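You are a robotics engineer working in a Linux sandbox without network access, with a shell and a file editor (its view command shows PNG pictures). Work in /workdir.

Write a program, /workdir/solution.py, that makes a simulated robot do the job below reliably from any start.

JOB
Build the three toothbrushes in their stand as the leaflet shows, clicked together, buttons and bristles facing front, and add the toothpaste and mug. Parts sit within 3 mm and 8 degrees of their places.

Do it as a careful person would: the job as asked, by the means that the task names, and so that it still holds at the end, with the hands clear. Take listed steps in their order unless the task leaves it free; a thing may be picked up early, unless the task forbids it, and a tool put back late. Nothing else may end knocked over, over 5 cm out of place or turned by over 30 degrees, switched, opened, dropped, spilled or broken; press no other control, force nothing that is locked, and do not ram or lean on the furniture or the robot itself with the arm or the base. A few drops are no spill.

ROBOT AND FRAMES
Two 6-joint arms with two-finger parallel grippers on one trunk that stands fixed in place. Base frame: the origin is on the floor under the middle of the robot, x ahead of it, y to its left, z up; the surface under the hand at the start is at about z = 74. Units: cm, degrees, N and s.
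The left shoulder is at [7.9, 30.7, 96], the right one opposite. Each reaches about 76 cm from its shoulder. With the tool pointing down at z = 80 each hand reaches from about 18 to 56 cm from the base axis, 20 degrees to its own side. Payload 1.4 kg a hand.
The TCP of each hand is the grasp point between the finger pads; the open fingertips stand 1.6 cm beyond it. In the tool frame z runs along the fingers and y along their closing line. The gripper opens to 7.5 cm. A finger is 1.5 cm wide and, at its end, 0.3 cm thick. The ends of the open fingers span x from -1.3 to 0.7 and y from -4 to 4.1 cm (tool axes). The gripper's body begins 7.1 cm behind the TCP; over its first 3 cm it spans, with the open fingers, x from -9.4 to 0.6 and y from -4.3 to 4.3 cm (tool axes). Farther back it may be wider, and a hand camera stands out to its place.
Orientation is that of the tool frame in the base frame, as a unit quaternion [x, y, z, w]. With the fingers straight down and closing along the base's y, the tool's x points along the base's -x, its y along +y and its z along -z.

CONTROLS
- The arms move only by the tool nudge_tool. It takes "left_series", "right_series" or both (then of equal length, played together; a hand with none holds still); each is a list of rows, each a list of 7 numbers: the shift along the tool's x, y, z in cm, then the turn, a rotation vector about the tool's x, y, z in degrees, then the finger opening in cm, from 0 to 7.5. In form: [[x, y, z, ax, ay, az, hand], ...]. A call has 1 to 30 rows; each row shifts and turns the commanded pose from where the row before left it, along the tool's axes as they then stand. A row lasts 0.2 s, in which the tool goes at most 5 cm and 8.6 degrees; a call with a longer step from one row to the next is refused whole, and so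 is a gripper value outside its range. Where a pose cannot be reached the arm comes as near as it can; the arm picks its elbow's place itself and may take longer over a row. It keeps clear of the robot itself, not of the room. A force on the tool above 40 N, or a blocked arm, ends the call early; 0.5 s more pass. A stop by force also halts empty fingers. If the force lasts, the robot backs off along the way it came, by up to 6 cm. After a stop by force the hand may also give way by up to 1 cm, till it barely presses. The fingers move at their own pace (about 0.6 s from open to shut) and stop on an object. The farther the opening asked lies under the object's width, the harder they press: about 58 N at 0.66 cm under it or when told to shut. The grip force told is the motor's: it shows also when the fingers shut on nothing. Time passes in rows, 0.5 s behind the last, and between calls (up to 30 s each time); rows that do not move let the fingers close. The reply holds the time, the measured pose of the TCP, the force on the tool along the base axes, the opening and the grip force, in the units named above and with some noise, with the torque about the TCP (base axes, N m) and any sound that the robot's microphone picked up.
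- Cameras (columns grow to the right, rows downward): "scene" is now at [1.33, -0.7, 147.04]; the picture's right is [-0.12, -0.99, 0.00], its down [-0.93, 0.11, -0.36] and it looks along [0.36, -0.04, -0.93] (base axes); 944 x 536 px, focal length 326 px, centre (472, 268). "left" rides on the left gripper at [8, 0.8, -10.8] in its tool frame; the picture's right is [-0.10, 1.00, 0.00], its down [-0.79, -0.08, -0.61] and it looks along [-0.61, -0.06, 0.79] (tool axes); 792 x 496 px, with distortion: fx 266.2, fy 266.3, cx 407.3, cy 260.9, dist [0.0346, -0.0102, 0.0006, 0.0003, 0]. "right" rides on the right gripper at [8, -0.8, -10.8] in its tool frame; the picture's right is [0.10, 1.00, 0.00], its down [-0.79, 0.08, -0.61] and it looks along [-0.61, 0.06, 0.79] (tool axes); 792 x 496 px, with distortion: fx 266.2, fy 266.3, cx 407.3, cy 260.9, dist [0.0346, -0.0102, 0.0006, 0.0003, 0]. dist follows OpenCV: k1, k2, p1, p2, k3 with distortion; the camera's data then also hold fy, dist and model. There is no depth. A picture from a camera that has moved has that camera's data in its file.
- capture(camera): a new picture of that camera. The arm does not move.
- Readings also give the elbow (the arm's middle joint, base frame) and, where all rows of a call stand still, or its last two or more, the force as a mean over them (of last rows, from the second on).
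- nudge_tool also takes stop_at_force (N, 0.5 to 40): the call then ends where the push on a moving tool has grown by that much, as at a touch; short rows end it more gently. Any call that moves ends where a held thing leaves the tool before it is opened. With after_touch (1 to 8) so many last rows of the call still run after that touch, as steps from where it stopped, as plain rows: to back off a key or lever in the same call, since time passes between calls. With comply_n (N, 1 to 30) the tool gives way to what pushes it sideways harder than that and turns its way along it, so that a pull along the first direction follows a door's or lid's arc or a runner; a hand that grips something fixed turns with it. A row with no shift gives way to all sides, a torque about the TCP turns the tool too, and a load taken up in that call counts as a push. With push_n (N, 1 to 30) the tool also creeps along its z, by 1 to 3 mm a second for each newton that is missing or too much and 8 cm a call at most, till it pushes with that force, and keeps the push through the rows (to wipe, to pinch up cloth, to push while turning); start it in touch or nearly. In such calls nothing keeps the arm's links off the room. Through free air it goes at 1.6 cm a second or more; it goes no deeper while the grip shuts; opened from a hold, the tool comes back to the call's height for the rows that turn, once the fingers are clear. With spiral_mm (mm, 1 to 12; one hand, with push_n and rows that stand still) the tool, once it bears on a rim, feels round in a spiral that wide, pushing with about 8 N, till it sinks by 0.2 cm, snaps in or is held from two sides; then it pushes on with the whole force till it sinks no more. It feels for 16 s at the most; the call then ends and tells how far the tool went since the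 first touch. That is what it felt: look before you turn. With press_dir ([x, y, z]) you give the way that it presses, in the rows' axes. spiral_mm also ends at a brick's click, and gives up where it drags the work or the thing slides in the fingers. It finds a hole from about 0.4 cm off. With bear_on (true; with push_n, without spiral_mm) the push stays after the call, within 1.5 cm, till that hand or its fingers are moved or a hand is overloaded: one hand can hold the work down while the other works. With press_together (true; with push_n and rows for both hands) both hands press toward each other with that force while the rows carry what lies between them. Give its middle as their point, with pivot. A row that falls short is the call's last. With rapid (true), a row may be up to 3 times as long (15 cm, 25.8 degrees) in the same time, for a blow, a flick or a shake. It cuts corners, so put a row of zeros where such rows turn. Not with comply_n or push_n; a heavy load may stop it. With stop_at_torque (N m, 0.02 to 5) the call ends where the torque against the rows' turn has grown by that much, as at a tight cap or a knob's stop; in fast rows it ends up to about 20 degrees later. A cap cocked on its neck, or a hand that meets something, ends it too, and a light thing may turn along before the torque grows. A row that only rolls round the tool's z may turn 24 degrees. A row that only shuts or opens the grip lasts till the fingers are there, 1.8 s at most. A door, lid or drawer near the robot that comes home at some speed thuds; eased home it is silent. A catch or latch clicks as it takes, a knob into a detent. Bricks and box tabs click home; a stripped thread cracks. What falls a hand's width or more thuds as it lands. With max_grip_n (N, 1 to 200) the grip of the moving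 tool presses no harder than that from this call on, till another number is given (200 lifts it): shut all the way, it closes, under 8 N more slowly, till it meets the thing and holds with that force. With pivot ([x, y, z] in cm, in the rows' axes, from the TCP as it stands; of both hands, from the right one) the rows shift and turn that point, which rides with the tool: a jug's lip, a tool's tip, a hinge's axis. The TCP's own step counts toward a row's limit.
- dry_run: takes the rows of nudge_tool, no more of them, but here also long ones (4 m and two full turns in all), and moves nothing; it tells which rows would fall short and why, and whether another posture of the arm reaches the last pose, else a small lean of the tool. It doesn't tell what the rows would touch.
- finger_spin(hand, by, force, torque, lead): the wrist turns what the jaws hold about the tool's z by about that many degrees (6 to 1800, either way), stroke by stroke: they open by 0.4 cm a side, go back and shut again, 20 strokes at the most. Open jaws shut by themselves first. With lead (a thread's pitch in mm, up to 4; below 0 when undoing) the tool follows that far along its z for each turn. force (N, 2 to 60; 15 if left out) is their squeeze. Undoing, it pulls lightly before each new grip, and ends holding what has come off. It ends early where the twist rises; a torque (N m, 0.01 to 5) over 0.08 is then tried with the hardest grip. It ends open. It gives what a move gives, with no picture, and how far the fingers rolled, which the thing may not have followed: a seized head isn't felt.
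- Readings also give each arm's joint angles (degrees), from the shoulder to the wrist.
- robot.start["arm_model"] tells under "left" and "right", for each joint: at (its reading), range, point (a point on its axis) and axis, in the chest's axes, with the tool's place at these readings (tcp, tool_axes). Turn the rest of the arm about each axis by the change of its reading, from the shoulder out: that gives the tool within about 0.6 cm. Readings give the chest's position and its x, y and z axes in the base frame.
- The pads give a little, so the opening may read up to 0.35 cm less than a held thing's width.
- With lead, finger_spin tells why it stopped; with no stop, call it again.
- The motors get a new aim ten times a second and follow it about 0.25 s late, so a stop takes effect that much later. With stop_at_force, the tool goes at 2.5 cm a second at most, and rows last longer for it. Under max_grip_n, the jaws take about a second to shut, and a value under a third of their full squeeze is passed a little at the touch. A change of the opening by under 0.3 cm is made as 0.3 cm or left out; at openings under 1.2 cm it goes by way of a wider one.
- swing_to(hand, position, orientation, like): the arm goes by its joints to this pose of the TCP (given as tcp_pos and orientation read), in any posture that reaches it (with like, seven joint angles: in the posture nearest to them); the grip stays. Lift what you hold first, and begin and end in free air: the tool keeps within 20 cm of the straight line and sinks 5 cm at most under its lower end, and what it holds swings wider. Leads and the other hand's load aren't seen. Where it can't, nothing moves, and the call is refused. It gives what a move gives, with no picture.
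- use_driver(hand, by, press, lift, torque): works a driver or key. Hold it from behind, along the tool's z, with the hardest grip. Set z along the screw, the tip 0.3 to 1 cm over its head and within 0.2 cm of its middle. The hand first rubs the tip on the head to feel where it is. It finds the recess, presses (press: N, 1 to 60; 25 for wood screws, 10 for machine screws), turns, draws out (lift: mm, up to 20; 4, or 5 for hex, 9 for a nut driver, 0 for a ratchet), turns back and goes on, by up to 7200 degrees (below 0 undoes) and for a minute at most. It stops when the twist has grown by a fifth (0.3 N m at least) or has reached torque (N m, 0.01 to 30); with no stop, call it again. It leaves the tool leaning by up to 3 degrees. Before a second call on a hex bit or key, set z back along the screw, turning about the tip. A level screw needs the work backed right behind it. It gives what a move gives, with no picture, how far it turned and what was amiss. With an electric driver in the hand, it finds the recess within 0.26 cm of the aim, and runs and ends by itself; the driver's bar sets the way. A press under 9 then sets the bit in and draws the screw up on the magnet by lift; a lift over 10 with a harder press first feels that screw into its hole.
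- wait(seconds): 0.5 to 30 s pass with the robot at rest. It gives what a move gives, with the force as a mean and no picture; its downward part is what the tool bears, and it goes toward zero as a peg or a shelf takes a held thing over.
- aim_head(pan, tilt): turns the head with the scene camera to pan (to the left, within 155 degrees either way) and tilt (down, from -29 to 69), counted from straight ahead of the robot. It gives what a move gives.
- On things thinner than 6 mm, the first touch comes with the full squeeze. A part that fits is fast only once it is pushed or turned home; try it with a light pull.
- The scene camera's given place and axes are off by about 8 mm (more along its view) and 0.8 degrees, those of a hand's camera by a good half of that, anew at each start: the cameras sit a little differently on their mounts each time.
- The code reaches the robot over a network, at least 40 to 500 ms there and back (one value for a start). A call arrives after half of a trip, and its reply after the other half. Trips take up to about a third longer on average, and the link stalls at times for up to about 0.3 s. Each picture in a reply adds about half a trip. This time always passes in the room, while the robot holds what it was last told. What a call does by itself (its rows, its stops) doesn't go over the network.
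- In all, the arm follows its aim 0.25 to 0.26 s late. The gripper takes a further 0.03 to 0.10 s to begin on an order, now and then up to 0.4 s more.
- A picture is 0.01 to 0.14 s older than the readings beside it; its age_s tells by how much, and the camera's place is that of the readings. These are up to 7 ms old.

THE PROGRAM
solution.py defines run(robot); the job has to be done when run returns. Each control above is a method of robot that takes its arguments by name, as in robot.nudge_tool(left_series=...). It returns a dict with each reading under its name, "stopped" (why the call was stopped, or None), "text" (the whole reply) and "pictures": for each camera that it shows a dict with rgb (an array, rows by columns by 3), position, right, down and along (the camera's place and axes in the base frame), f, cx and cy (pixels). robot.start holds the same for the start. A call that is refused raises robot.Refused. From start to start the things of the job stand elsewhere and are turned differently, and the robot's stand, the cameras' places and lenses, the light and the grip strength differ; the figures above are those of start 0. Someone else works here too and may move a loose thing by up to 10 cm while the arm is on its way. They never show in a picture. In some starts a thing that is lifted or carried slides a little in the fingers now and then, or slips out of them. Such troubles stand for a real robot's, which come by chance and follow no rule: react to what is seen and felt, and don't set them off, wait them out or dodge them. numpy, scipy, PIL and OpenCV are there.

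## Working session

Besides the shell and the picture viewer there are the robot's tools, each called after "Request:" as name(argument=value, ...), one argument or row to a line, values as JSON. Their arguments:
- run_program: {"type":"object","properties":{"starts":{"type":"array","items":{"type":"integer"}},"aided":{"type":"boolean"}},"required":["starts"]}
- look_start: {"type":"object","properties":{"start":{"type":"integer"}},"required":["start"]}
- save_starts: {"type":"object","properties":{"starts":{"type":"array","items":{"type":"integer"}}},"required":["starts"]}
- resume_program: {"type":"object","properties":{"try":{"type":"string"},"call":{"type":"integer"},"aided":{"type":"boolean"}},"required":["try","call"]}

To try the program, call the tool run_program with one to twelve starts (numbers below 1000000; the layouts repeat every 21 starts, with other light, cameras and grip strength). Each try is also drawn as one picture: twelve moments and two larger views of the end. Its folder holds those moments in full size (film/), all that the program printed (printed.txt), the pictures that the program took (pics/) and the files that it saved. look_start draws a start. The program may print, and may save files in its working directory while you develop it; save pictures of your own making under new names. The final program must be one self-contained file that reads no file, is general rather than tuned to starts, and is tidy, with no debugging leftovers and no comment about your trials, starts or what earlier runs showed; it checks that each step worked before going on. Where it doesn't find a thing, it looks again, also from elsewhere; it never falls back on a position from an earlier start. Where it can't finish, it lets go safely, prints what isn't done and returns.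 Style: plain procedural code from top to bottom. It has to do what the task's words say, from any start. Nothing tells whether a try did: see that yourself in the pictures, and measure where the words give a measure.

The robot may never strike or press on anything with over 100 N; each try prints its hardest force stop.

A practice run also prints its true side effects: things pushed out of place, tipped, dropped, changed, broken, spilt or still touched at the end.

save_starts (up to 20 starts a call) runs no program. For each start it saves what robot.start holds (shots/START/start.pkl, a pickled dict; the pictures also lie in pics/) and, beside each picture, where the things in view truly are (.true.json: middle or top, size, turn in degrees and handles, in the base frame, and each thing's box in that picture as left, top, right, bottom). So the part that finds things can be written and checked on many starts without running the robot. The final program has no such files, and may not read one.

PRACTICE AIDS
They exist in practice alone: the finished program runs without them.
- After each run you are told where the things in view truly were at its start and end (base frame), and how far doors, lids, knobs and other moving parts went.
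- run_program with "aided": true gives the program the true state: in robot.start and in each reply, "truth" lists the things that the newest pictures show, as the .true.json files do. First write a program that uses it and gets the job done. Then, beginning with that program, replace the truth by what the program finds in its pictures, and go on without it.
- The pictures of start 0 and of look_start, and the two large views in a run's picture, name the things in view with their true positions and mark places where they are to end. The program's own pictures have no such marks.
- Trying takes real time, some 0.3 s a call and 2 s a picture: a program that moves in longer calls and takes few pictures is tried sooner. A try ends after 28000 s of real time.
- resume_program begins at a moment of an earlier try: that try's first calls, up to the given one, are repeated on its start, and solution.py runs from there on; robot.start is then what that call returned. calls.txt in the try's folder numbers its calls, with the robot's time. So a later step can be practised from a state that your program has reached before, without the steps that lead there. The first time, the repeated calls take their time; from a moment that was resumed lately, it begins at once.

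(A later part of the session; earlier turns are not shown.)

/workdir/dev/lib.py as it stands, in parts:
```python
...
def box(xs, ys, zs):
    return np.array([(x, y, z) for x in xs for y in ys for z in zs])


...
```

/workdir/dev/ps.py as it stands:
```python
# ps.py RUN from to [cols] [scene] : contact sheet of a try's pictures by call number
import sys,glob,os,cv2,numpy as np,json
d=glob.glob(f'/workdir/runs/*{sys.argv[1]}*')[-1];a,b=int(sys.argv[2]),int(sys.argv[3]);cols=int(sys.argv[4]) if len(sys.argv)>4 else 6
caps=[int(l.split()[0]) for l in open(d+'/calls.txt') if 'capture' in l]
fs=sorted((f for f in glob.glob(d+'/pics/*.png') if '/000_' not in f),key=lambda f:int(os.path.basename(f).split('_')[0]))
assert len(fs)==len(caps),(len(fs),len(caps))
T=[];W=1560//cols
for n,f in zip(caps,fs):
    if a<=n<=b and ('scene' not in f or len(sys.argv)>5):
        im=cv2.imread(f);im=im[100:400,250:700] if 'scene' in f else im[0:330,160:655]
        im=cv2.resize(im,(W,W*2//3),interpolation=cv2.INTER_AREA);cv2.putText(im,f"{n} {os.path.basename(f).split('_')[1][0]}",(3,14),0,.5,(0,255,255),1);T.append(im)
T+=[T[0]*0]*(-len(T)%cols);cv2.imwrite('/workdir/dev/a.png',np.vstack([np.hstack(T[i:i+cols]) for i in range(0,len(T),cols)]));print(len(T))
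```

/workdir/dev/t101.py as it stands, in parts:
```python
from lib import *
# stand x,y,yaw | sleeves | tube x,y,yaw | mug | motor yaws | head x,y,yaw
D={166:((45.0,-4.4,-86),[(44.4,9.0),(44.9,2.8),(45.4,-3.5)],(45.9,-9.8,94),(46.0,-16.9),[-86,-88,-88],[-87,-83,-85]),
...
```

View /workdir/runs/050_start173/film.png

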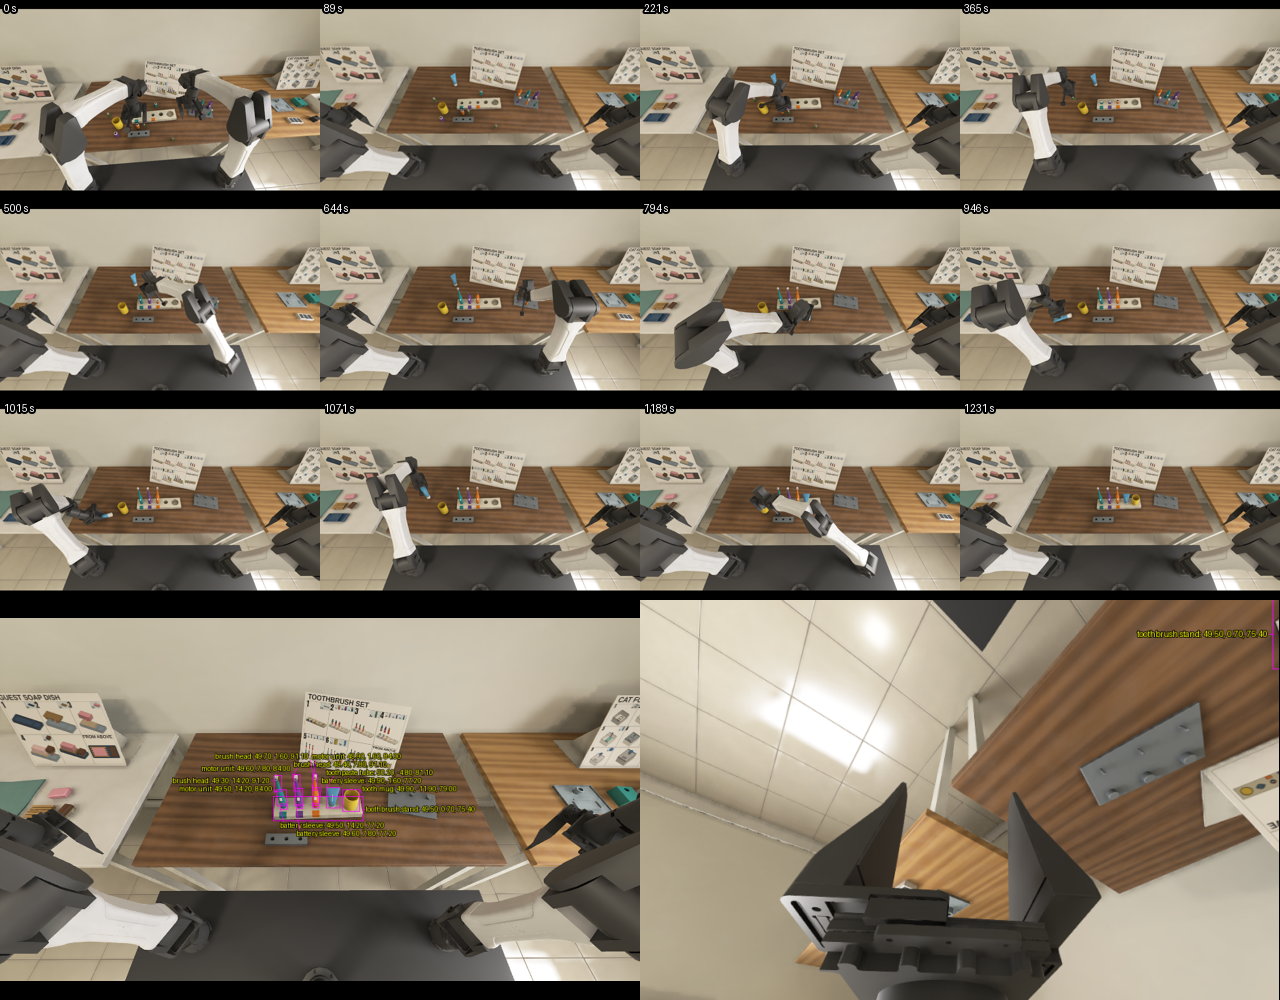

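```bash
cd /workdir/runs; for d in 050_*; do echo $d $(grep swing_to $d/calls.txt | awk '{printf "%s(%ds) ",$1,$2}'); done; awk '$2>740 && $2<900' 050_start173/calls.txt | awk '{printf "%s:%s ",$1,substr($3,1,3)}'; cd /workdir/dev; python3 ps.py 050_start173 345 400 7 scene
```

```text
050_start166
050_start167 223(568s) 340(830s)
050_start168 230(614s) 312(837s) 337(905s)
050_start169 245(692s)
050_start170 207(498s) 230(546s) 255(608s) 283(669s) 309(724s) 335(783s)
050_start171
050_start172
050_start173 348(830s) 367(892s)
050_start174 284(793s) 429(1209s)
050_start175 219(567s)
050_start176 238(601s)
050_start177
311:s 312:s 313:s 314:s 315:s 316:s 317:s 318:s 319:s 320:s 321:s 322:s 323:s 324:s 325:s 326:s 327:s 328:s 329:s 330:s 331:s 332:s 333:s 334:s 335:s 336:s 337:s 338:s 339:s 340:s 341:s 342:s 343:s 344:s 345:s 346:s 347:s 348:s 349:s 350:s 351:s 352:s 353:s 354:s 355:s 356:s 357:s 358:s 359:s 360:s 361:s 362:s 363:s 364:s 365:s 366:s 367:s 368:s 21
```

View /workdir/dev/a.png

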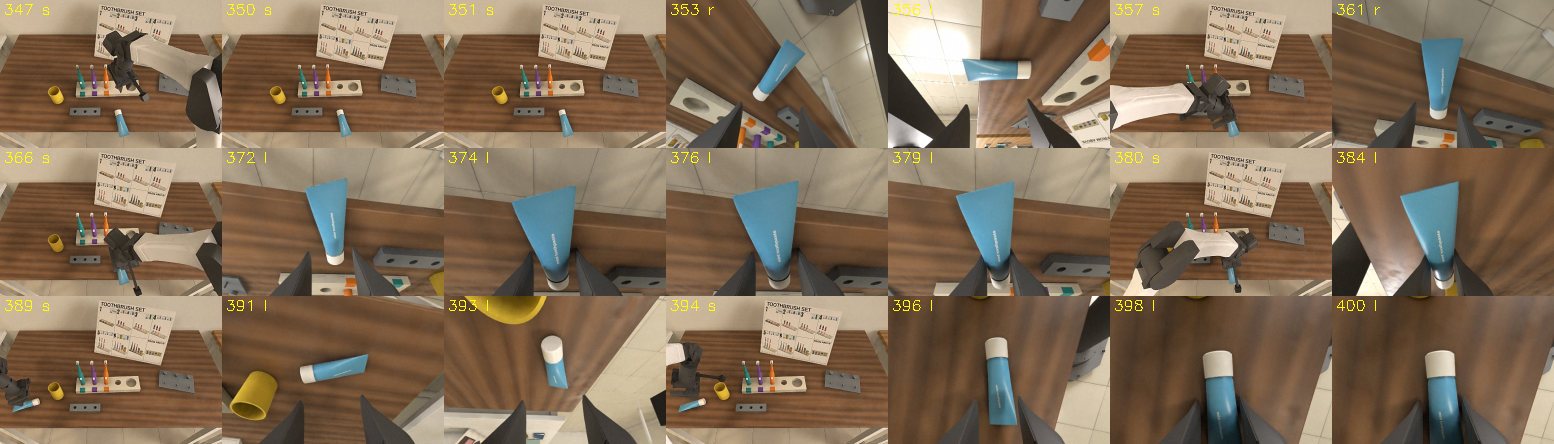

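```bash
cd /workdir/dev; sed -n '318,349p' /workdir/runs/050_start173/calls.txt | awk '{printf "%s:%s(%d) ",$1,substr($4,1,3),$2}'; python3 ps.py 050_start173 312 348 5 scene
```

```text
318:nud(763) 319:cap(764) 320:nud(766) 321:nud(768) 322:cap(768) 323:cap(770) 324:nud(778) 325:nud(779) 326:nud(783) 327:cap(783) 328:nud(787) 329:nud(790) 330:nud(792) 331:nud(794) 332:cap(794) 333:nud(800) 334:nud(806) 335:nud(810) 336:cap(810) 337:nud(814) 338:cap(814) 339:nud(817) 340:nud(819) 341:cap(819) 342:cap(819) 343:nud(824) 344:nud(825) 345:nud(827) 346:nud(829) 347:cap(829) 348:swi(830) 349:nud(834) 15
```

View /workdir/dev/a.png

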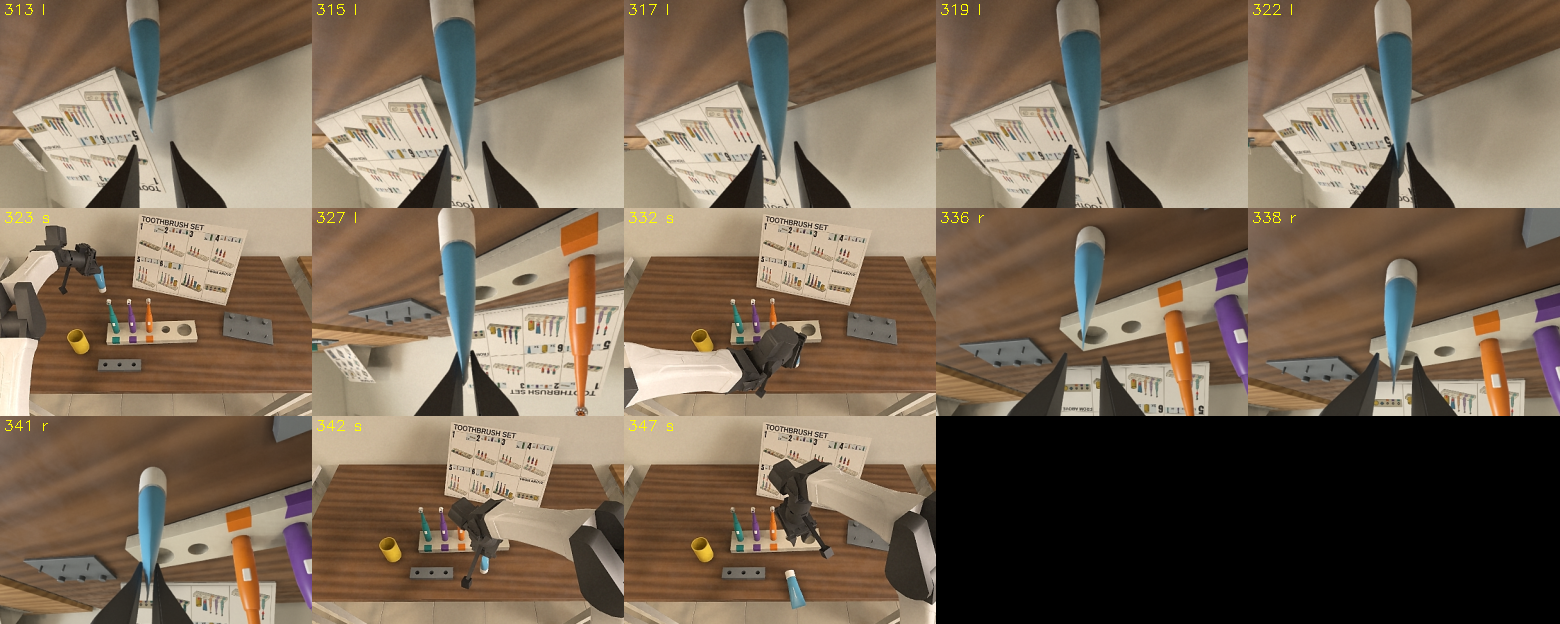

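```bash
cd /workdir/dev; cat > t102.py <<'E'
import glob,os,cv2,numpy as np
T=[];E=[]
def tile(f,tag,W,box=None):
    im=cv2.imread(f);im=im[box[0]:box[1],box[2]:box[3]] if box else im[100:400,250:700] if 'scene' in f else im[0:330,160:655]
    im=cv2.resize(im,(W,W*2//3),interpolation=cv2.INTER_AREA);cv2.putText(im,tag,(3,14),0,.5,(0,255,255),1);return im
for d in sorted(glob.glob('/workdir/runs/050_*')):
    C=[l.split() for l in open(d+'/calls.txt')];caps=[int(c[0]) for c in C if c[3]=='capture']
    fs=sorted((f for f in glob.glob(d+'/pics/*.png') if '/000_' not in f),key=lambda f:int(os.path.basename(f).split('_')[0]));P=list(zip(caps,fs));s=d[-3:]
    for n in [int(c[0]) for c in C if c[3]=='swing_to' and s!='173']:
        a=[p for p in P if p[0]<n and 'scene' not in p[1]][-1];b=[p for p in P if p[0]>n][0]
        T+=[tile(a[1],f'{s} {a[0]} <{n}',200),tile(b[1],f'{s} {b[0]}',200)]
    E.append(tile([f for f in fs if 'scene' in f][-1],s,400,(90,400,240,705)))
for L,c,n in((T,8,'a.png'),(E,4,'b.png')):
    L+=[L[0]*0]*(-len(L)%c);cv2.imwrite(n,np.vstack([np.hstack(L[i:i+c]) for i in range(0,len(L),c)]))
E
python3 t102.py
```

```text
(no output)
```

View /workdir/dev/a.png

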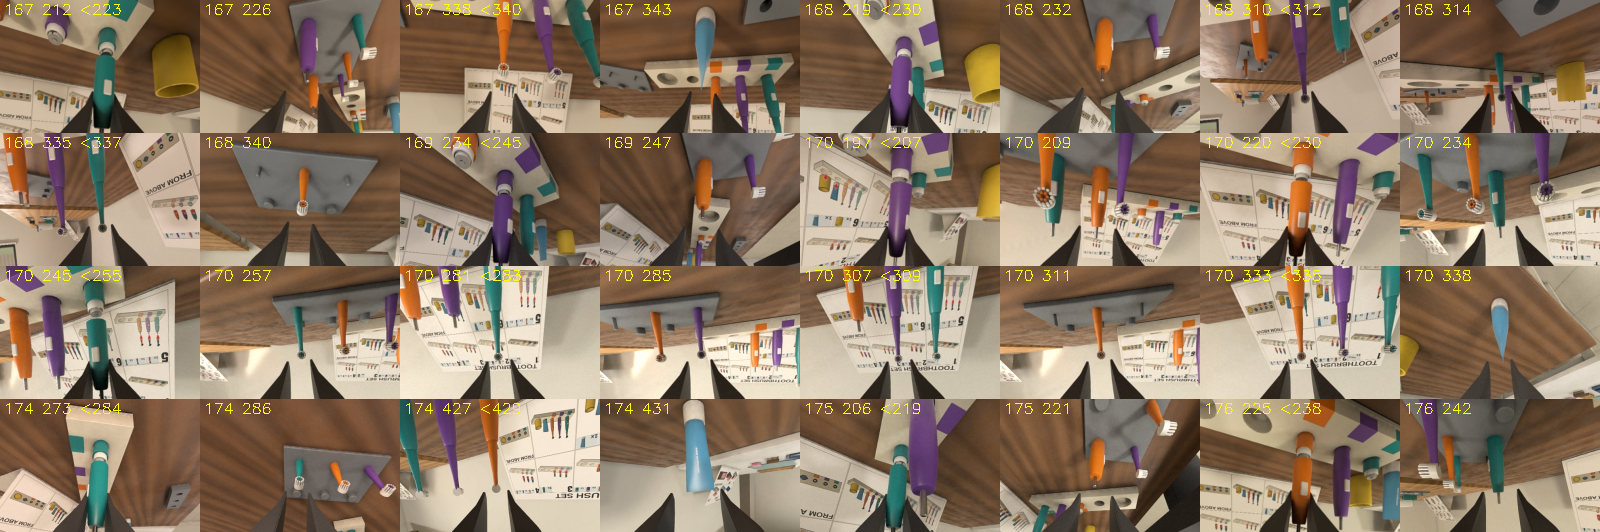

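View /workdir/dev/b.png

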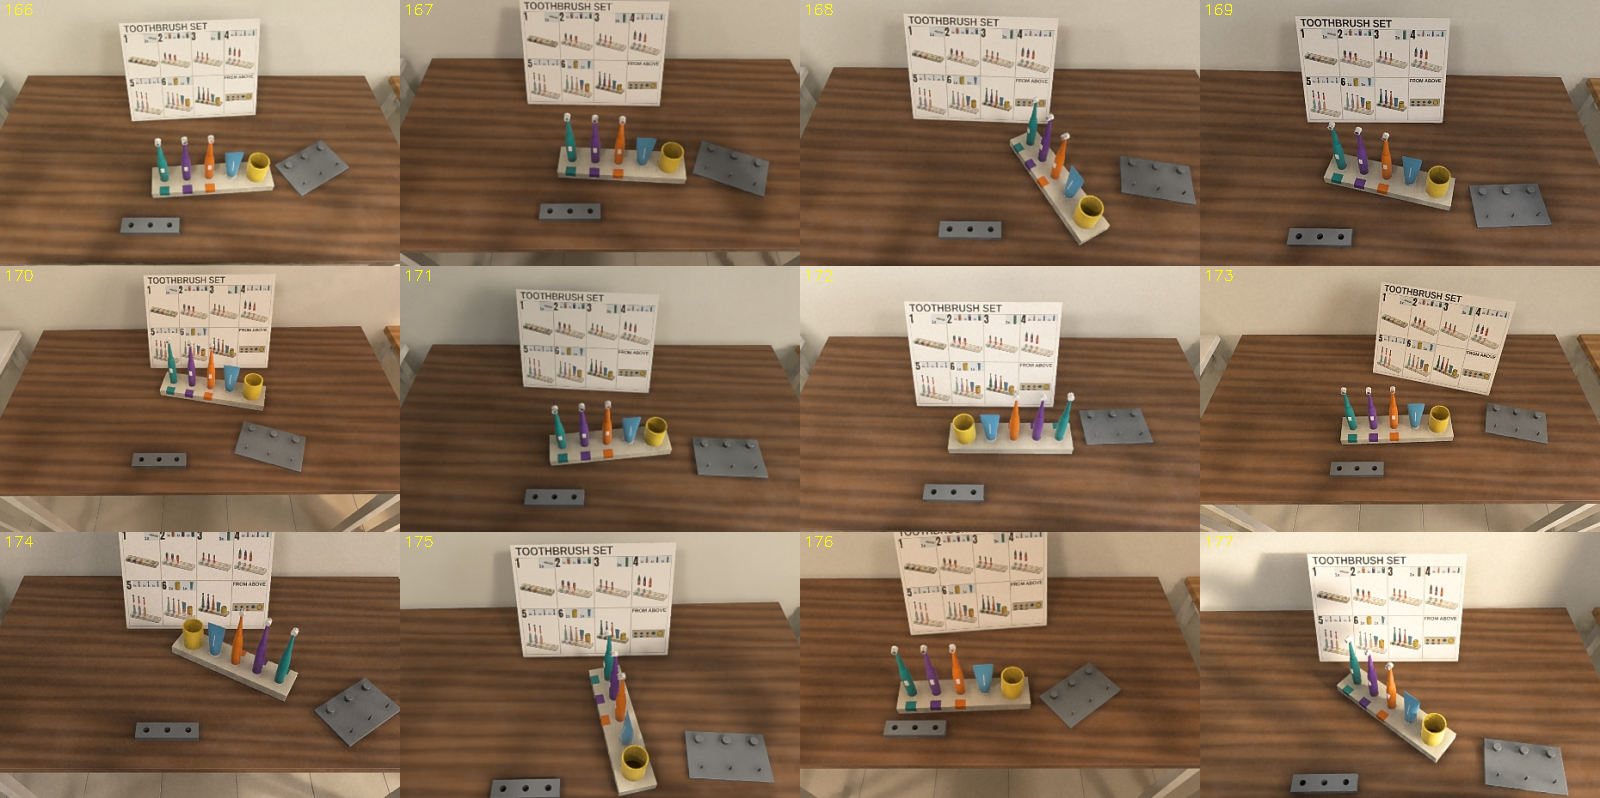

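Request:
run_program(
  starts=[178,179,180,181,182,183,184,185,186],
  aided=false,
)

```text
start 178: the program ran to its end; ended at 1101 s after 443 calls; force stops 0; side effects: none; picture: runs/051_start178/film.png
truly, at the start (base frame, cm): toothbrush stand middle [51.0, 0.0, 75.4], turned -90.0 degrees; battery sleeve middle [45.1, 36.6, 76.4], turned -176.0 degrees; toothbrush battery middle [63.3, -5.5, 76.5], turned 88.0 degrees; battery sleeve middle [49.1, 43.2, 76.4], turned -28.0 degrees; toothbrush battery middle [42.8, 6.9, 76.5], turned 102.0 degrees; battery sleeve middle [51.0, 26.5, 76.4], turned -73.0 degrees; toothbrush battery middle [60.4, -22.0, 76.5], turned 151.0 degrees; toothpaste tube middle [66.1, 30.1, 80.3], turned 174.0 degrees; tooth mug middle [62.7, 10.0, 78.2], turned 12.0 degrees; motor unit middle [49.1, -35.8, 80.0], turned -72.0 degrees; brush head middle [44.3, -44.2, 78.5], turned -72.0 degrees; motor unit middle [51.2, -42.0, 80.0], turned -72.0 degrees; brush head middle [40.3, -31.9, 78.5], turned -72.0 degrees; motor unit middle [47.1, -29.7, 80.0], turned -72.0 degrees; brush head middle [42.3, -38.1, 78.5], turned -72.0 degrees; cell block middle [36.0, 12.0, 74.9], turned -90.0 degrees
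truly, at the end (base frame, cm): toothbrush stand middle [51.0, 0.0, 75.4], turned -90.0 degrees; battery sleeve middle [51.4, 13.6, 77.2], turned 167.0 degrees; battery sleeve middle [51.4, 7.2, 77.2], turned -74.0 degrees; battery sleeve middle [51.4, 0.8, 77.2], turned -104.0 degrees; toothpaste tube middle [51.5, -5.4, 81.1], turned -88.0 degrees; tooth mug middle [51.1, -12.5, 79.0], turned 58.0 degrees; motor unit middle [51.4, 13.6, 84.0], turned -90.0 degrees; brush head middle [51.2, 13.5, 91.1], turned -86.0 degrees; motor unit middle [51.4, 7.2, 84.0], turned -91.0 degrees; brush head middle [51.2, 7.2, 91.1], turned -90.0 degrees; motor unit middle [51.4, 0.8, 84.0], turned -88.0 degrees; brush head middle [51.2, 0.8, 91.1], turned -90.0 degrees; peg board middle [45.5, -36.9, 75.3], turned -72.0 degrees
All parts are in place.

start 179: the program ran to its end; ended at 1209 s after 458 calls; force stops 0; side effects: none; picture: runs/051_start179/film.png
truly, at the start (base frame, cm): toothbrush stand middle [47.2, 3.9, 75.4], turned 102.0 degrees; battery sleeve middle [63.7, 32.5, 76.4], turned -146.0 degrees; toothbrush battery middle [72.4, 22.8, 76.5], turned 143.0 degrees; battery sleeve middle [36.3, 35.1, 76.4], turned -165.0 degrees; toothbrush battery middle [68.9, 18.8, 76.5], turned 74.0 degrees; battery sleeve middle [40.1, 44.2, 76.4], turned 48.0 degrees; toothbrush battery middle [35.9, 13.5, 76.5], turned 129.0 degrees; toothpaste tube middle [42.9, 29.9, 80.3], turned -2.0 degrees; tooth mug middle [53.9, 26.5, 78.2], turned 174.0 degrees; motor unit middle [49.8, -31.0, 80.0], turned -99.0 degrees; brush head middle [41.7, -36.4, 78.5], turned -99.0 degrees; motor unit middle [48.9, -37.4, 80.0], turned -99.0 degrees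; brush head middle [43.7, -23.5, 78.5], turned -99.0 degrees; motor unit middle [50.8, -24.6, 80.0], turned -99.0 degrees; brush head middle [42.7, -29.9, 78.5], turned -99.0 degrees; cell block middle [31.0, 12.0, 74.9], turned -90.0 degrees
truly, at the end (base frame, cm): toothbrush stand middle [47.2, 3.9, 75.4], turned 102.0 degrees; battery sleeve middle [49.5, -9.4, 77.2], turned 177.0 degrees; battery sleeve middle [48.3, -3.2, 77.2], turned 115.0 degrees; battery sleeve middle [47.1, 2.9, 77.2], turned -3.0 degrees; toothpaste tube middle [45.7, 9.0, 81.1], turned -78.0 degrees; tooth mug middle [44.7, 16.1, 79.0], turned 107.0 degrees; motor unit middle [49.5, -9.4, 84.0], turned 100.0 degrees; brush head middle [49.7, -9.4, 91.1], turned 100.0 degrees; motor unit middle [48.3, -3.2, 84.0], turned 101.0 degrees; brush head middle [48.5, -3.2, 91.1], turned 101.0 degrees; motor unit middle [47.1, 2.9, 84.0], turned 101.0 degrees; brush head middle [47.3, 2.9, 91.1], turned 100.0 degrees
All parts are in place.

start 180: the program ran to its end; ended at 1206 s after 464 calls; force stops 0; side effects: none; picture: runs/051_start180/film.png
truly, at the start (base frame, cm): toothbrush stand middle [47.7, 8.9, 75.4], turned -97.0 degrees; battery sleeve middle [58.7, 43.7, 76.4], turned -39.0 degrees; toothbrush battery middle [41.6, 50.4, 76.5], turned 102.0 degrees; battery sleeve middle [44.8, 43.0, 76.4], turned -60.0 degrees; toothbrush battery middle [32.9, 5.6, 76.5], turned 139.0 degrees; battery sleeve middle [27.5, 38.4, 76.4], turned 113.0 degrees; toothbrush battery middle [34.6, 0.7, 76.5], turned -17.0 degrees; toothpaste tube middle [37.7, 33.9, 80.3], turned 32.0 degrees; tooth mug middle [46.1, 34.4, 78.2], turned -111.0 degrees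; motor unit middle [50.2, -19.8, 80.0], turned -70.0 degrees; brush head middle [45.7, -28.4, 78.5], turned -70.0 degrees; motor unit middle [52.5, -25.9, 80.0], turned -70.0 degrees; brush head middle [41.2, -16.2, 78.5], turned -70.0 degrees; motor unit middle [47.9, -13.7, 80.0], turned -70.0 degrees; brush head middle [43.5, -22.3, 78.5], turned -70.0 degrees; cell block middle [31.0, 22.0, 74.9], turned -90.0 degrees
truly, at the end (base frame, cm): toothbrush stand middle [47.7, 8.9, 75.4], turned -97.0 degrees; battery sleeve middle [49.8, 22.3, 77.2], turned -52.0 degrees; battery sleeve middle [48.9, 16.0, 77.2], turned -89.0 degrees; battery sleeve middle [48.2, 9.7, 77.2], turned 37.0 degrees; toothpaste tube middle [47.5, 3.4, 81.1], turned 81.0 degrees; tooth mug middle [46.1, -3.6, 79.0], turned 167.0 degrees; motor unit middle [49.8, 22.3, 84.0], turned -98.0 degrees; brush head middle [49.6, 22.3, 91.1], turned -97.0 degrees; motor unit middle [48.9, 16.0, 84.0], turned -100.0 degrees; brush head middle [48.7, 16.0, 91.1], turned -98.0 degrees; motor unit middle [48.2, 9.7, 84.0], turned -98.0 degrees; brush head middle [48.0, 9.7, 91.1], turned -98.0 degrees; cell block middle [31.0, 22.0, 74.9], turned -90.0 degrees
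All parts are in place.

start 181: the program ran to its end; ended at 1244 s after 467 calls; force stops 0; side effects: none; picture: runs/051_start181/film.png
truly, at the start (base frame, cm): toothbrush stand middle [39.5, -0.4, 75.4], turned 180.0 degrees; battery sleeve middle [42.7, 51.6, 76.4], turned 164.0 degrees; toothbrush battery middle [30.0, 34.8, 76.5], turned -133.0 degrees; battery sleeve middle [65.2, 28.6, 76.4], turned -75.0 degrees; toothbrush battery middle [21.7, 6.8, 76.5], turned 47.0 degrees; battery sleeve middle [47.9, 44.6, 76.4], turned -8.0 degrees; toothbrush battery middle [34.6, 42.0, 76.5], turned -81.0 degrees; toothpaste tube middle [41.0, 20.1, 80.3], turned -12.0 degrees; tooth mug middle [47.8, 37.3, 78.2], turned 75.0 degrees; motor unit middle [50.4, -24.6, 80.0], turned -105.0 degrees; brush head middle [41.8, -29.0, 78.5], turned -105.0 degrees; motor unit middle [48.8, -30.9, 80.0], turned -105.0 degrees; brush head middle [45.2, -16.5, 78.5], turned -105.0 degrees; motor unit middle [52.1, -18.3, 80.0], turned -105.0 degrees; brush head middle [43.5, -22.8, 78.5], turned -105.0 degrees; cell block middle [26.0, 22.0, 74.9], turned -90.0 degrees
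truly, at the end (base frame, cm): toothbrush stand middle [39.5, -0.3, 75.4], turned 180.0 degrees; toothpaste tube middle [34.1, -0.8, 81.1], turned 0.0 degrees; tooth mug middle [27.1, -0.3, 79.0], turned 61.0 degrees; motor unit middle [53.1, -0.9, 84.0], turned -179.0 degrees; brush head middle [53.1, -0.7, 91.1], turned 180.0 degrees; motor unit middle [46.7, -0.7, 84.0], turned 179.0 degrees; brush head middle [46.7, -0.5, 91.1], turned 179.0 degrees; motor unit middle [40.4, -0.7, 84.0], turned 179.0 degrees; brush head middle [40.4, -0.5, 91.1], turned 179.0 degrees; cell block middle [26.0, 22.0, 74.9], turned -90.0 degrees
All parts are in place.

start 182: the program ran to its end; ended at 871 s after 364 calls; force stops 0; side effects: none; picture: runs/051_start182/film.png
truly, at the start (base frame, cm): toothbrush stand middle [47.7, 11.2, 75.4], turned -65.0 degrees; battery sleeve middle [42.8, 43.3, 76.4], turned 23.0 degrees; toothbrush battery middle [31.7, 12.9, 76.5], turned -90.0 degrees; battery sleeve middle [67.0, 35.3, 76.4], turned 154.0 degrees; toothbrush battery middle [43.6, 38.9, 76.5], turned -19.0 degrees; battery sleeve middle [36.6, 44.3, 76.4], turned 41.0 degrees; toothbrush battery middle [26.7, -6.3, 76.5], turned 126.0 degrees; toothpaste tube middle [51.4, 49.6, 80.3], turned 166.0 degrees; tooth mug middle [52.9, 39.3, 78.2], turned 72.0 degrees; motor unit middle [56.3, -18.5, 80.0], turned -76.0 degrees; brush head middle [50.9, -26.5, 78.5], turned -76.0 degrees; motor unit middle [57.9, -24.8, 80.0], turned -76.0 degrees; brush head middle [47.8, -13.9, 78.5], turned -76.0 degrees; motor unit middle [54.8, -12.2, 80.0], turned -76.0 degrees; brush head middle [49.4, -20.2, 78.5], turned -76.0 degrees; cell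 block middle [31.0, 27.0, 74.9], turned -90.0 degrees
truly, at the end (base frame, cm): toothbrush stand middle [47.7, 11.2, 75.4], turned -65.0 degrees; battery sleeve middle [42.4, 23.6, 77.2], turned -19.0 degrees; battery sleeve middle [45.0, 17.8, 77.2], turned 130.0 degrees; battery sleeve middle [47.7, 12.1, 77.2], turned -19.0 degrees; toothpaste tube middle [50.3, 6.4, 81.1], turned 116.0 degrees; tooth mug middle [53.0, -0.2, 79.0], turned 22.0 degrees; motor unit middle [42.4, 23.6, 84.0], turned -67.0 degrees; brush head middle [42.2, 23.5, 91.1], turned -66.0 degrees; motor unit middle [45.0, 17.8, 84.0], turned -66.0 degrees; brush head middle [44.8, 17.7, 91.1], turned -65.0 degrees; motor unit middle [47.7, 12.1, 84.0], turned -67.0 degrees; brush head middle [47.5, 12.0, 91.1], turned -67.0 degrees; cell block middle [31.0, 27.0, 74.9], turned -90.0 degrees
All parts are in place.

start 183: the program ran to its end; ended at 1168 s after 422 calls; force stops 0; side effects: none; picture: runs/051_start183/film.png
truly, at the start (base frame, cm): toothbrush stand middle [46.0, 10.0, 75.4], turned -90.0 degrees; battery sleeve middle [63.0, 56.5, 76.4], turned 64.0 degrees; toothbrush battery middle [37.2, 13.1, 76.5], turned 67.0 degrees; battery sleeve middle [47.9, 43.9, 76.4], turned 179.0 degrees; toothbrush battery middle [34.6, 8.2, 76.5], turned -13.0 degrees; battery sleeve middle [37.7, 49.5, 76.4], turned 9.0 degrees; toothbrush battery middle [37.0, 3.4, 76.5], turned 151.0 degrees; toothpaste tube middle [49.4, 35.2, 80.3], turned 153.0 degrees; tooth mug middle [54.4, 22.3, 78.2], turned -1.0 degrees; motor unit middle [51.3, -19.4, 80.0], turned -65.0 degrees; brush head middle [47.6, -28.3, 78.5], turned -65.0 degrees; motor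 unit middle [54.1, -25.2, 80.0], turned -65.0 degrees; brush head middle [42.0, -16.6, 78.5], turned -65.0 degrees; motor unit middle [48.5, -13.5, 80.0], turned -65.0 degrees; brush head middle [44.8, -22.5, 78.5], turned -65.0 degrees; cell block middle [31.0, 22.0, 74.9], turned -90.0 degrees
truly, at the end (base frame, cm): toothbrush stand middle [46.0, 10.0, 75.4], turned -90.0 degrees; battery sleeve middle [46.4, 23.4, 77.2], turned 14.0 degrees; battery sleeve middle [46.4, 17.2, 77.2], turned 137.0 degrees; battery sleeve middle [46.4, 11.0, 77.2], turned -45.0 degrees; toothpaste tube middle [46.5, 4.5, 81.1], turned 91.0 degrees; tooth mug middle [46.0, -2.5, 79.0], turned -18.0 degrees; motor unit middle [46.4, 23.4, 84.0], turned -89.0 degrees; brush head middle [46.2, 23.4, 91.1], turned -91.0 degrees; motor unit middle [46.4, 17.2, 84.0], turned -92.0 degrees; brush head middle [46.2, 17.2, 91.1], turned -90.0 degrees; motor unit middle [46.4, 11.0, 84.0], turned -91.0 degrees; brush head middle [46.1, 10.9, 91.1], turned -88.0 degrees; cell block middle [31.0, 22.0, 74.9], turned -90.0 degrees
All parts are in place.

start 184: the program ran to its end; ended at 1047 s after 407 calls; force stops 0; side effects: none; picture: runs/051_start184/film.png
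truly, at the start (base frame, cm): toothbrush stand middle [40.4, 6.8, 75.4], turned -87.0 degrees; battery sleeve middle [20.9, 21.4, 76.4], turned 87.0 degrees; toothbrush battery middle [30.8, -3.7, 76.5], turned 136.0 degrees; battery sleeve middle [27.1, 5.5, 76.4], turned 61.0 degrees; toothbrush battery middle [55.4, 11.2, 76.5], turned -107.0 degrees; battery sleeve middle [31.8, 42.6, 76.4], turned -32.0 degrees; toothbrush battery middle [37.5, 36.3, 76.5], turned -129.0 degrees; toothpaste tube middle [58.4, 40.0, 80.3], turned 10.0 degrees; tooth mug middle [52.3, 22.8, 78.2], turned -131.0 degrees; motor unit middle [50.5, -23.9, 80.0], turned -108.0 degrees; brush head middle [41.6, -27.8, 78.5], turned -108.0 degrees; motor unit middle [48.4, -30.0, 80.0], turned -108.0 degrees; brush head middle [45.6, -15.4, 78.5], turned -108.0 degrees; motor unit middle [52.5, -17.7, 80.0], turned -108.0 degrees; brush head middle [43.6, -21.6, 78.5], turned -108.0 degrees; cell block middle [26.0, 22.0, 74.9], turned -90.0 degrees
truly, at the end (base frame, cm): toothbrush stand middle [40.4, 6.8, 75.4], turned -87.0 degrees; battery sleeve middle [40.0, 20.3, 77.2], turned 19.0 degrees; battery sleeve middle [40.4, 14.0, 77.2], turned 99.0 degrees; battery sleeve middle [40.7, 7.8, 77.2], turned -130.0 degrees; toothpaste tube middle [41.1, 1.4, 81.1], turned -87.0 degrees; tooth mug middle [41.1, -5.6, 79.0], turned -176.0 degrees; motor unit middle [40.0, 20.3, 84.0], turned -87.0 degrees; brush head middle [39.8, 20.3, 91.1], turned -87.0 degrees; motor unit middle [40.4, 14.0, 84.0], turned -88.0 degrees; brush head middle [40.2, 14.0, 91.1], turned -87.0 degrees; motor unit middle [40.7, 7.8, 84.0], turned -87.0 degrees; brush head middle [40.5, 7.8, 91.1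], turned -87.0 degrees; cell block middle [26.0, 22.0, 74.9], turned -90.0 degrees
All parts are in place.

start 185: the program ran to its end; ended at 1252 s after 473 calls; force stops 0; side effects: none; picture: runs/051_start185/film.png
truly, at the start (base frame, cm): toothbrush stand middle [61.7, -4.0, 75.4], turned 68.0 degrees; battery sleeve middle [47.4, 12.8, 76.4], turned 46.0 degrees; toothbrush battery middle [56.2, 26.4, 76.5], turned -52.0 degrees; battery sleeve middle [41.3, 36.2, 76.4], turned -100.0 degrees; toothbrush battery middle [37.9, 25.1, 76.5], turned -61.0 degrees; battery sleeve middle [47.9, 18.4, 76.4], turned -171.0 degrees; toothbrush battery middle [48.3, 4.6, 76.5], turned -177.0 degrees; toothpaste tube middle [59.6, 37.4, 80.3], turned 101.0 degrees; tooth mug middle [66.4, 24.7, 78.2], turned 52.0 degrees; motor unit middle [48.3, -36.6, 80.0], turned -112.0 degrees; brush head middle [39.2, -40.0, 78.5], turned -112.0 degrees; motor unit middle [45.9, -42.7, 80.0], turned -112.0 degrees; brush head middle [44.0, -28.0, 78.5], turned -112.0 degrees; motor unit middle [50.7, -30.6, 80.0], turned -112.0 degrees; brush head middle [41.6, -34.0, 78.5], turned -112.0 degrees; peg board middle [45.0, -35.4, 75.3], turned -112.0 degrees
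truly, at the end (base frame, cm): toothbrush stand middle [61.6, -4.0, 75.4], turned 68.0 degrees; battery sleeve middle [56.2, -16.3, 77.2], turned -8.0 degrees; battery sleeve middle [58.5, -10.6, 77.2], turned -99.0 degrees; battery sleeve middle [61.0, -4.7, 77.2], turned 172.0 degrees; toothpaste tube middle [63.3, 1.1, 81.1], turned 67.0 degrees; tooth mug middle [66.3, 7.5, 79.0], turned 15.0 degrees; motor unit middle [56.2, -16.3, 84.0], turned 69.0 degrees; brush head middle [56.4, -16.4, 91.1], turned 67.0 degrees; motor unit middle [58.5, -10.6, 84.0], turned 64.0 degrees; brush head middle [58.6, -10.6, 91.1], turned 67.0 degrees; motor unit middle [61.0, -4.7, 84.0], turned 67.0 degrees; brush head middle [61.1, -4.7, 91.1], turned 68.0 degrees; peg board middle [44.8, -35.3, 75.3], turned -112.0 degrees
All parts are in place.

start 186: the program ran to its end; ended at 888 s after 361 calls; force stops 0; side effects: none; picture: runs/051_start186/film.png
truly, at the start (base frame, cm): toothbrush stand middle [42.6, -1.2, 75.4], turned -100.0 degrees; battery sleeve middle [39.9, 20.2, 76.4], turned 33.0 degrees; toothbrush battery middle [27.6, 32.6, 76.5], turned -130.0 degrees; battery sleeve middle [57.5, 21.4, 76.4], turned 29.0 degrees; toothbrush battery middle [57.5, 11.5, 76.5], turned -78.0 degrees; battery sleeve middle [67.9, 31.0, 76.4], turned -120.0 degrees; toothbrush battery middle [27.0, 1.4, 76.5], turned 3.0 degrees; toothpaste tube middle [56.2, -0.2, 80.3], turned -107.0 degrees; tooth mug middle [40.0, 27.1, 78.2], turned -89.0 degrees; motor unit middle [45.9, -30.0, 80.0], turned -53.0 degrees; brush head middle [44.0, -39.5, 78.5], turned -53.0 degrees; motor unit middle [49.8, -35.2, 80.0], turned -53.0 degrees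; brush head middle [36.2, -29.1, 78.5], turned -53.0 degrees; motor unit middle [42.0, -24.8, 80.0], turned -53.0 degrees; brush head middle [40.1, -34.3, 78.5], turned -53.0 degrees; peg board middle [43.1, -32.1, 75.3], turned -53.0 degrees
truly, at the end (base frame, cm): toothbrush stand middle [42.6, -1.2, 75.4], turned -100.0 degrees; battery sleeve middle [45.3, 12.1, 77.2], turned 64.0 degrees; toothbrush battery middle [43.1, -0.4, 77.7], turned 135.0 degrees; battery sleeve middle [44.3, 5.8, 77.2], turned 4.0 degrees; toothbrush battery middle [44.3, 5.8, 77.7], turned -95.0 degrees; battery sleeve middle [43.1, -0.4, 77.2], turned -174.0 degrees; toothbrush battery middle [45.3, 12.1, 77.7], turned 45.0 degrees; toothpaste tube middle [42.0, -6.6, 81.1], turned -100.0 degrees; tooth mug middle [40.4, -13.6, 79.0], turned -90.0 degrees; motor unit middle [45.3, 12.1, 84.0], turned -103.0 degrees; brush head middle [45.1, 12.1, 91.1], turned -101.0 degrees; motor unit middle [44.3, 5.8, 84.0], turned -104.0 degrees; brush head middle [44.1, 5.8, 91.1], turned -100.0 degrees; motor unit middle [43.1, -0.4, 84.0], turned -101.0 degrees; brush head middle [42.9, -0.4, 91.1], turned -100.0 degrees; peg board middle [43.0, -32.2, 75.3], turned -53.0 degrees
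All parts are in place.
```

```bash
cd /workdir/dev; cmp ../solution.py ../runs/051_start186/solution.py && cmp ../solution.py ../runs/050_start166/solution.py && echo "solution.py is the tested file"
python3 - <<'E'
import re
s=open('t101.py').read()
D='''D={178:((51,0,-90),[(51.4,13.6),(51.4,7.2),(51.4,.8)],(51.5,-5.4,-88),(51.1,-12.5),[-90,-91,-88],[-86,-90,-90]),
179:((47.2,3.9,102),[(49.5,-9.4),(48.3,-3.2),(47.1,2.9)],(45.7,9,-78),(44.7,16.1),[100,101,101],[100,101,100]),
180:((47.7,8.9,-97),[(49.8,22.3),(48.9,16),(48.2,9.7)],(47.5,3.4,81),(46.1,-3.6),[-98,-100,-98],[-97,-98,-98]),
181:((39.5,-.3,180),[(53.1,-.9),(46.7,-.7),(40.4,-.7)],(34.1,-.8,0),(27.1,-.3),[-179,179,179],[180,179,179]),
182:((47.7,11.2,-65),[(42.4,23.6),(45,17.8),(47.7,12.1)],(50.3,6.4,116),(53,-.2),[-67,-66,-67],[-66,-65,-67]),
183:((46,10,-90),[(46.4,23.4),(46.4,17.2),(46.4,11)],(46.5,4.5,91),(46,-2.5),[-89,-92,-91],[-91,-90,-88]),
184:((40.4,6.8,-87),[(40,20.3),(40.4,14),(40.7,7.8)],(41.1,1.4,-87),(41.1,-5.6),[-87,-88,-87],[-87,-87,-87]),
185:((61.6,-4,68),[(56.2,-16.3),(58.5,-10.6),(61,-4.7)],(63.3,1.1,67),(66.3,7.5),[69,64,67],[67,67,68]),
186:((42.6,-1.2,-100),[(45.3,12.1),(44.3,5.8),(43.1,-.4)],(42,-6.6,-100),(40.4,-13.6),[-103,-104,-101],[-101,-100,-100])}
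'''
exec('from lib import *\n'+D+s[s.index('for s,'):])
E
sed -i "s/050_\*/051_*/; s/(E,4,'b.png')/(E,3,'b.png')/" t102.py; python3 t102.py
```

```text
solution.py is the tested file
178 worst mm 1.0 worst deg 4.0
179 worst mm 1.2 worst deg 2.0
180 worst mm 1.2 worst deg 3.0
181 worst mm 2.2 worst deg 1.0
182 worst mm 1.0 worst deg 2.0
183 worst mm 1.4 worst deg 2.0
184 worst mm 1.0 worst deg 1.0
185 worst mm 1.1 worst deg 4.0
186 worst mm 0.9 worst deg 4.0
```

View /workdir/dev/a.png

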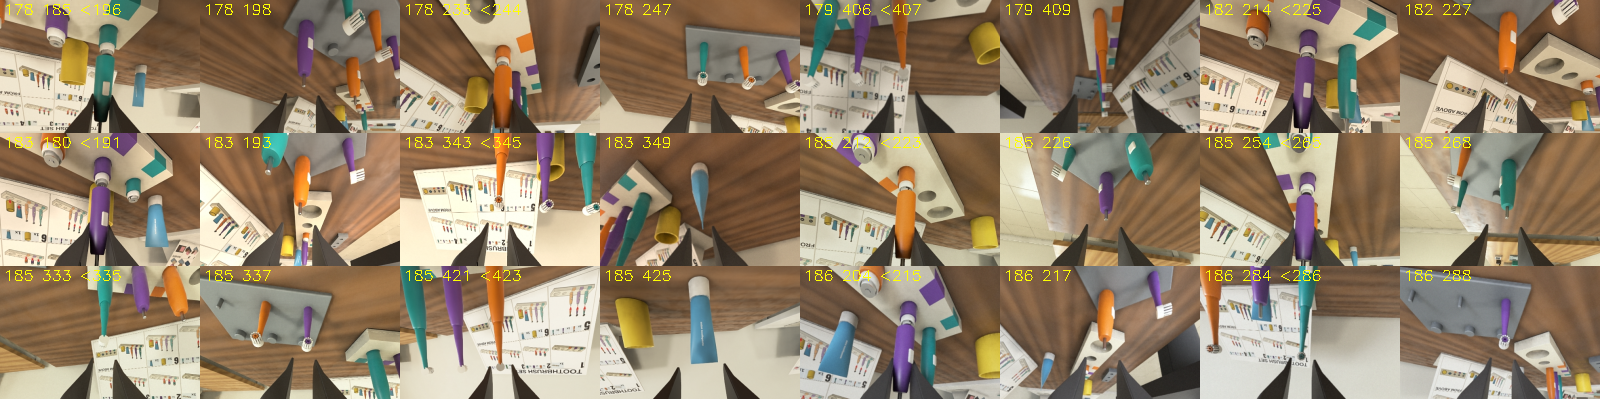

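View /workdir/dev/b.png

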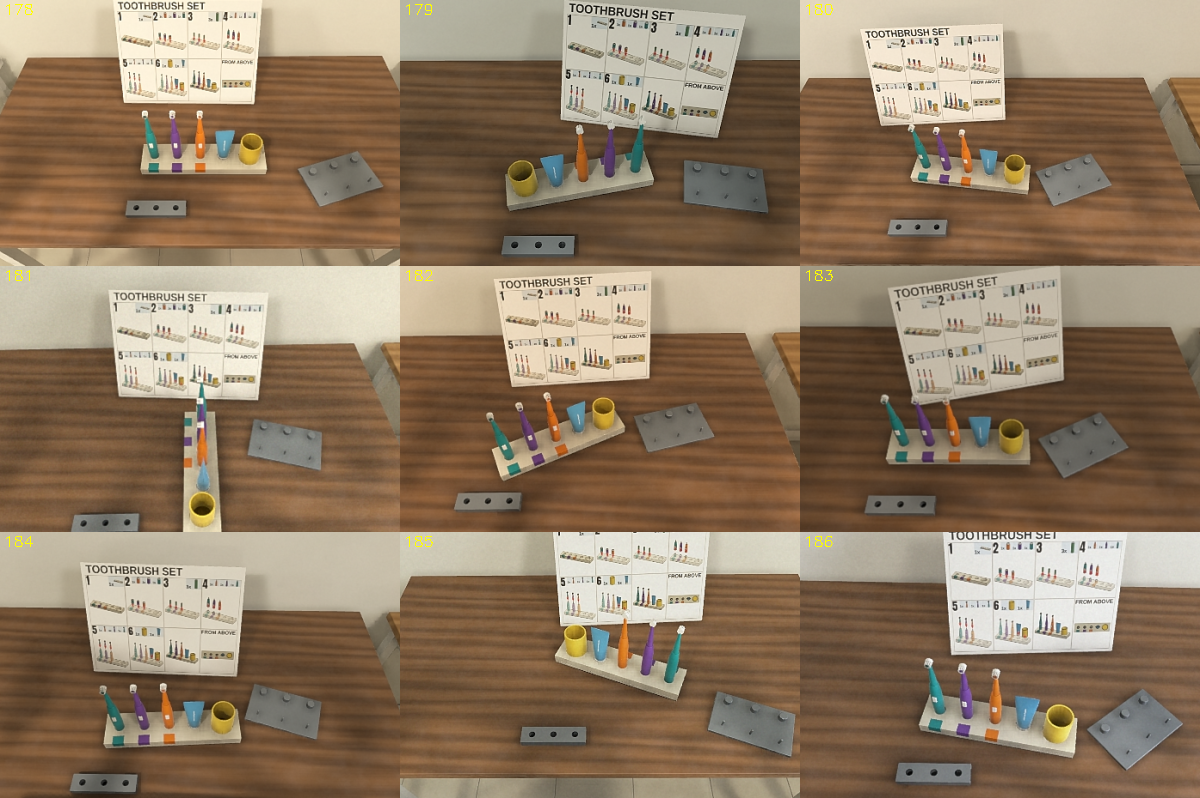

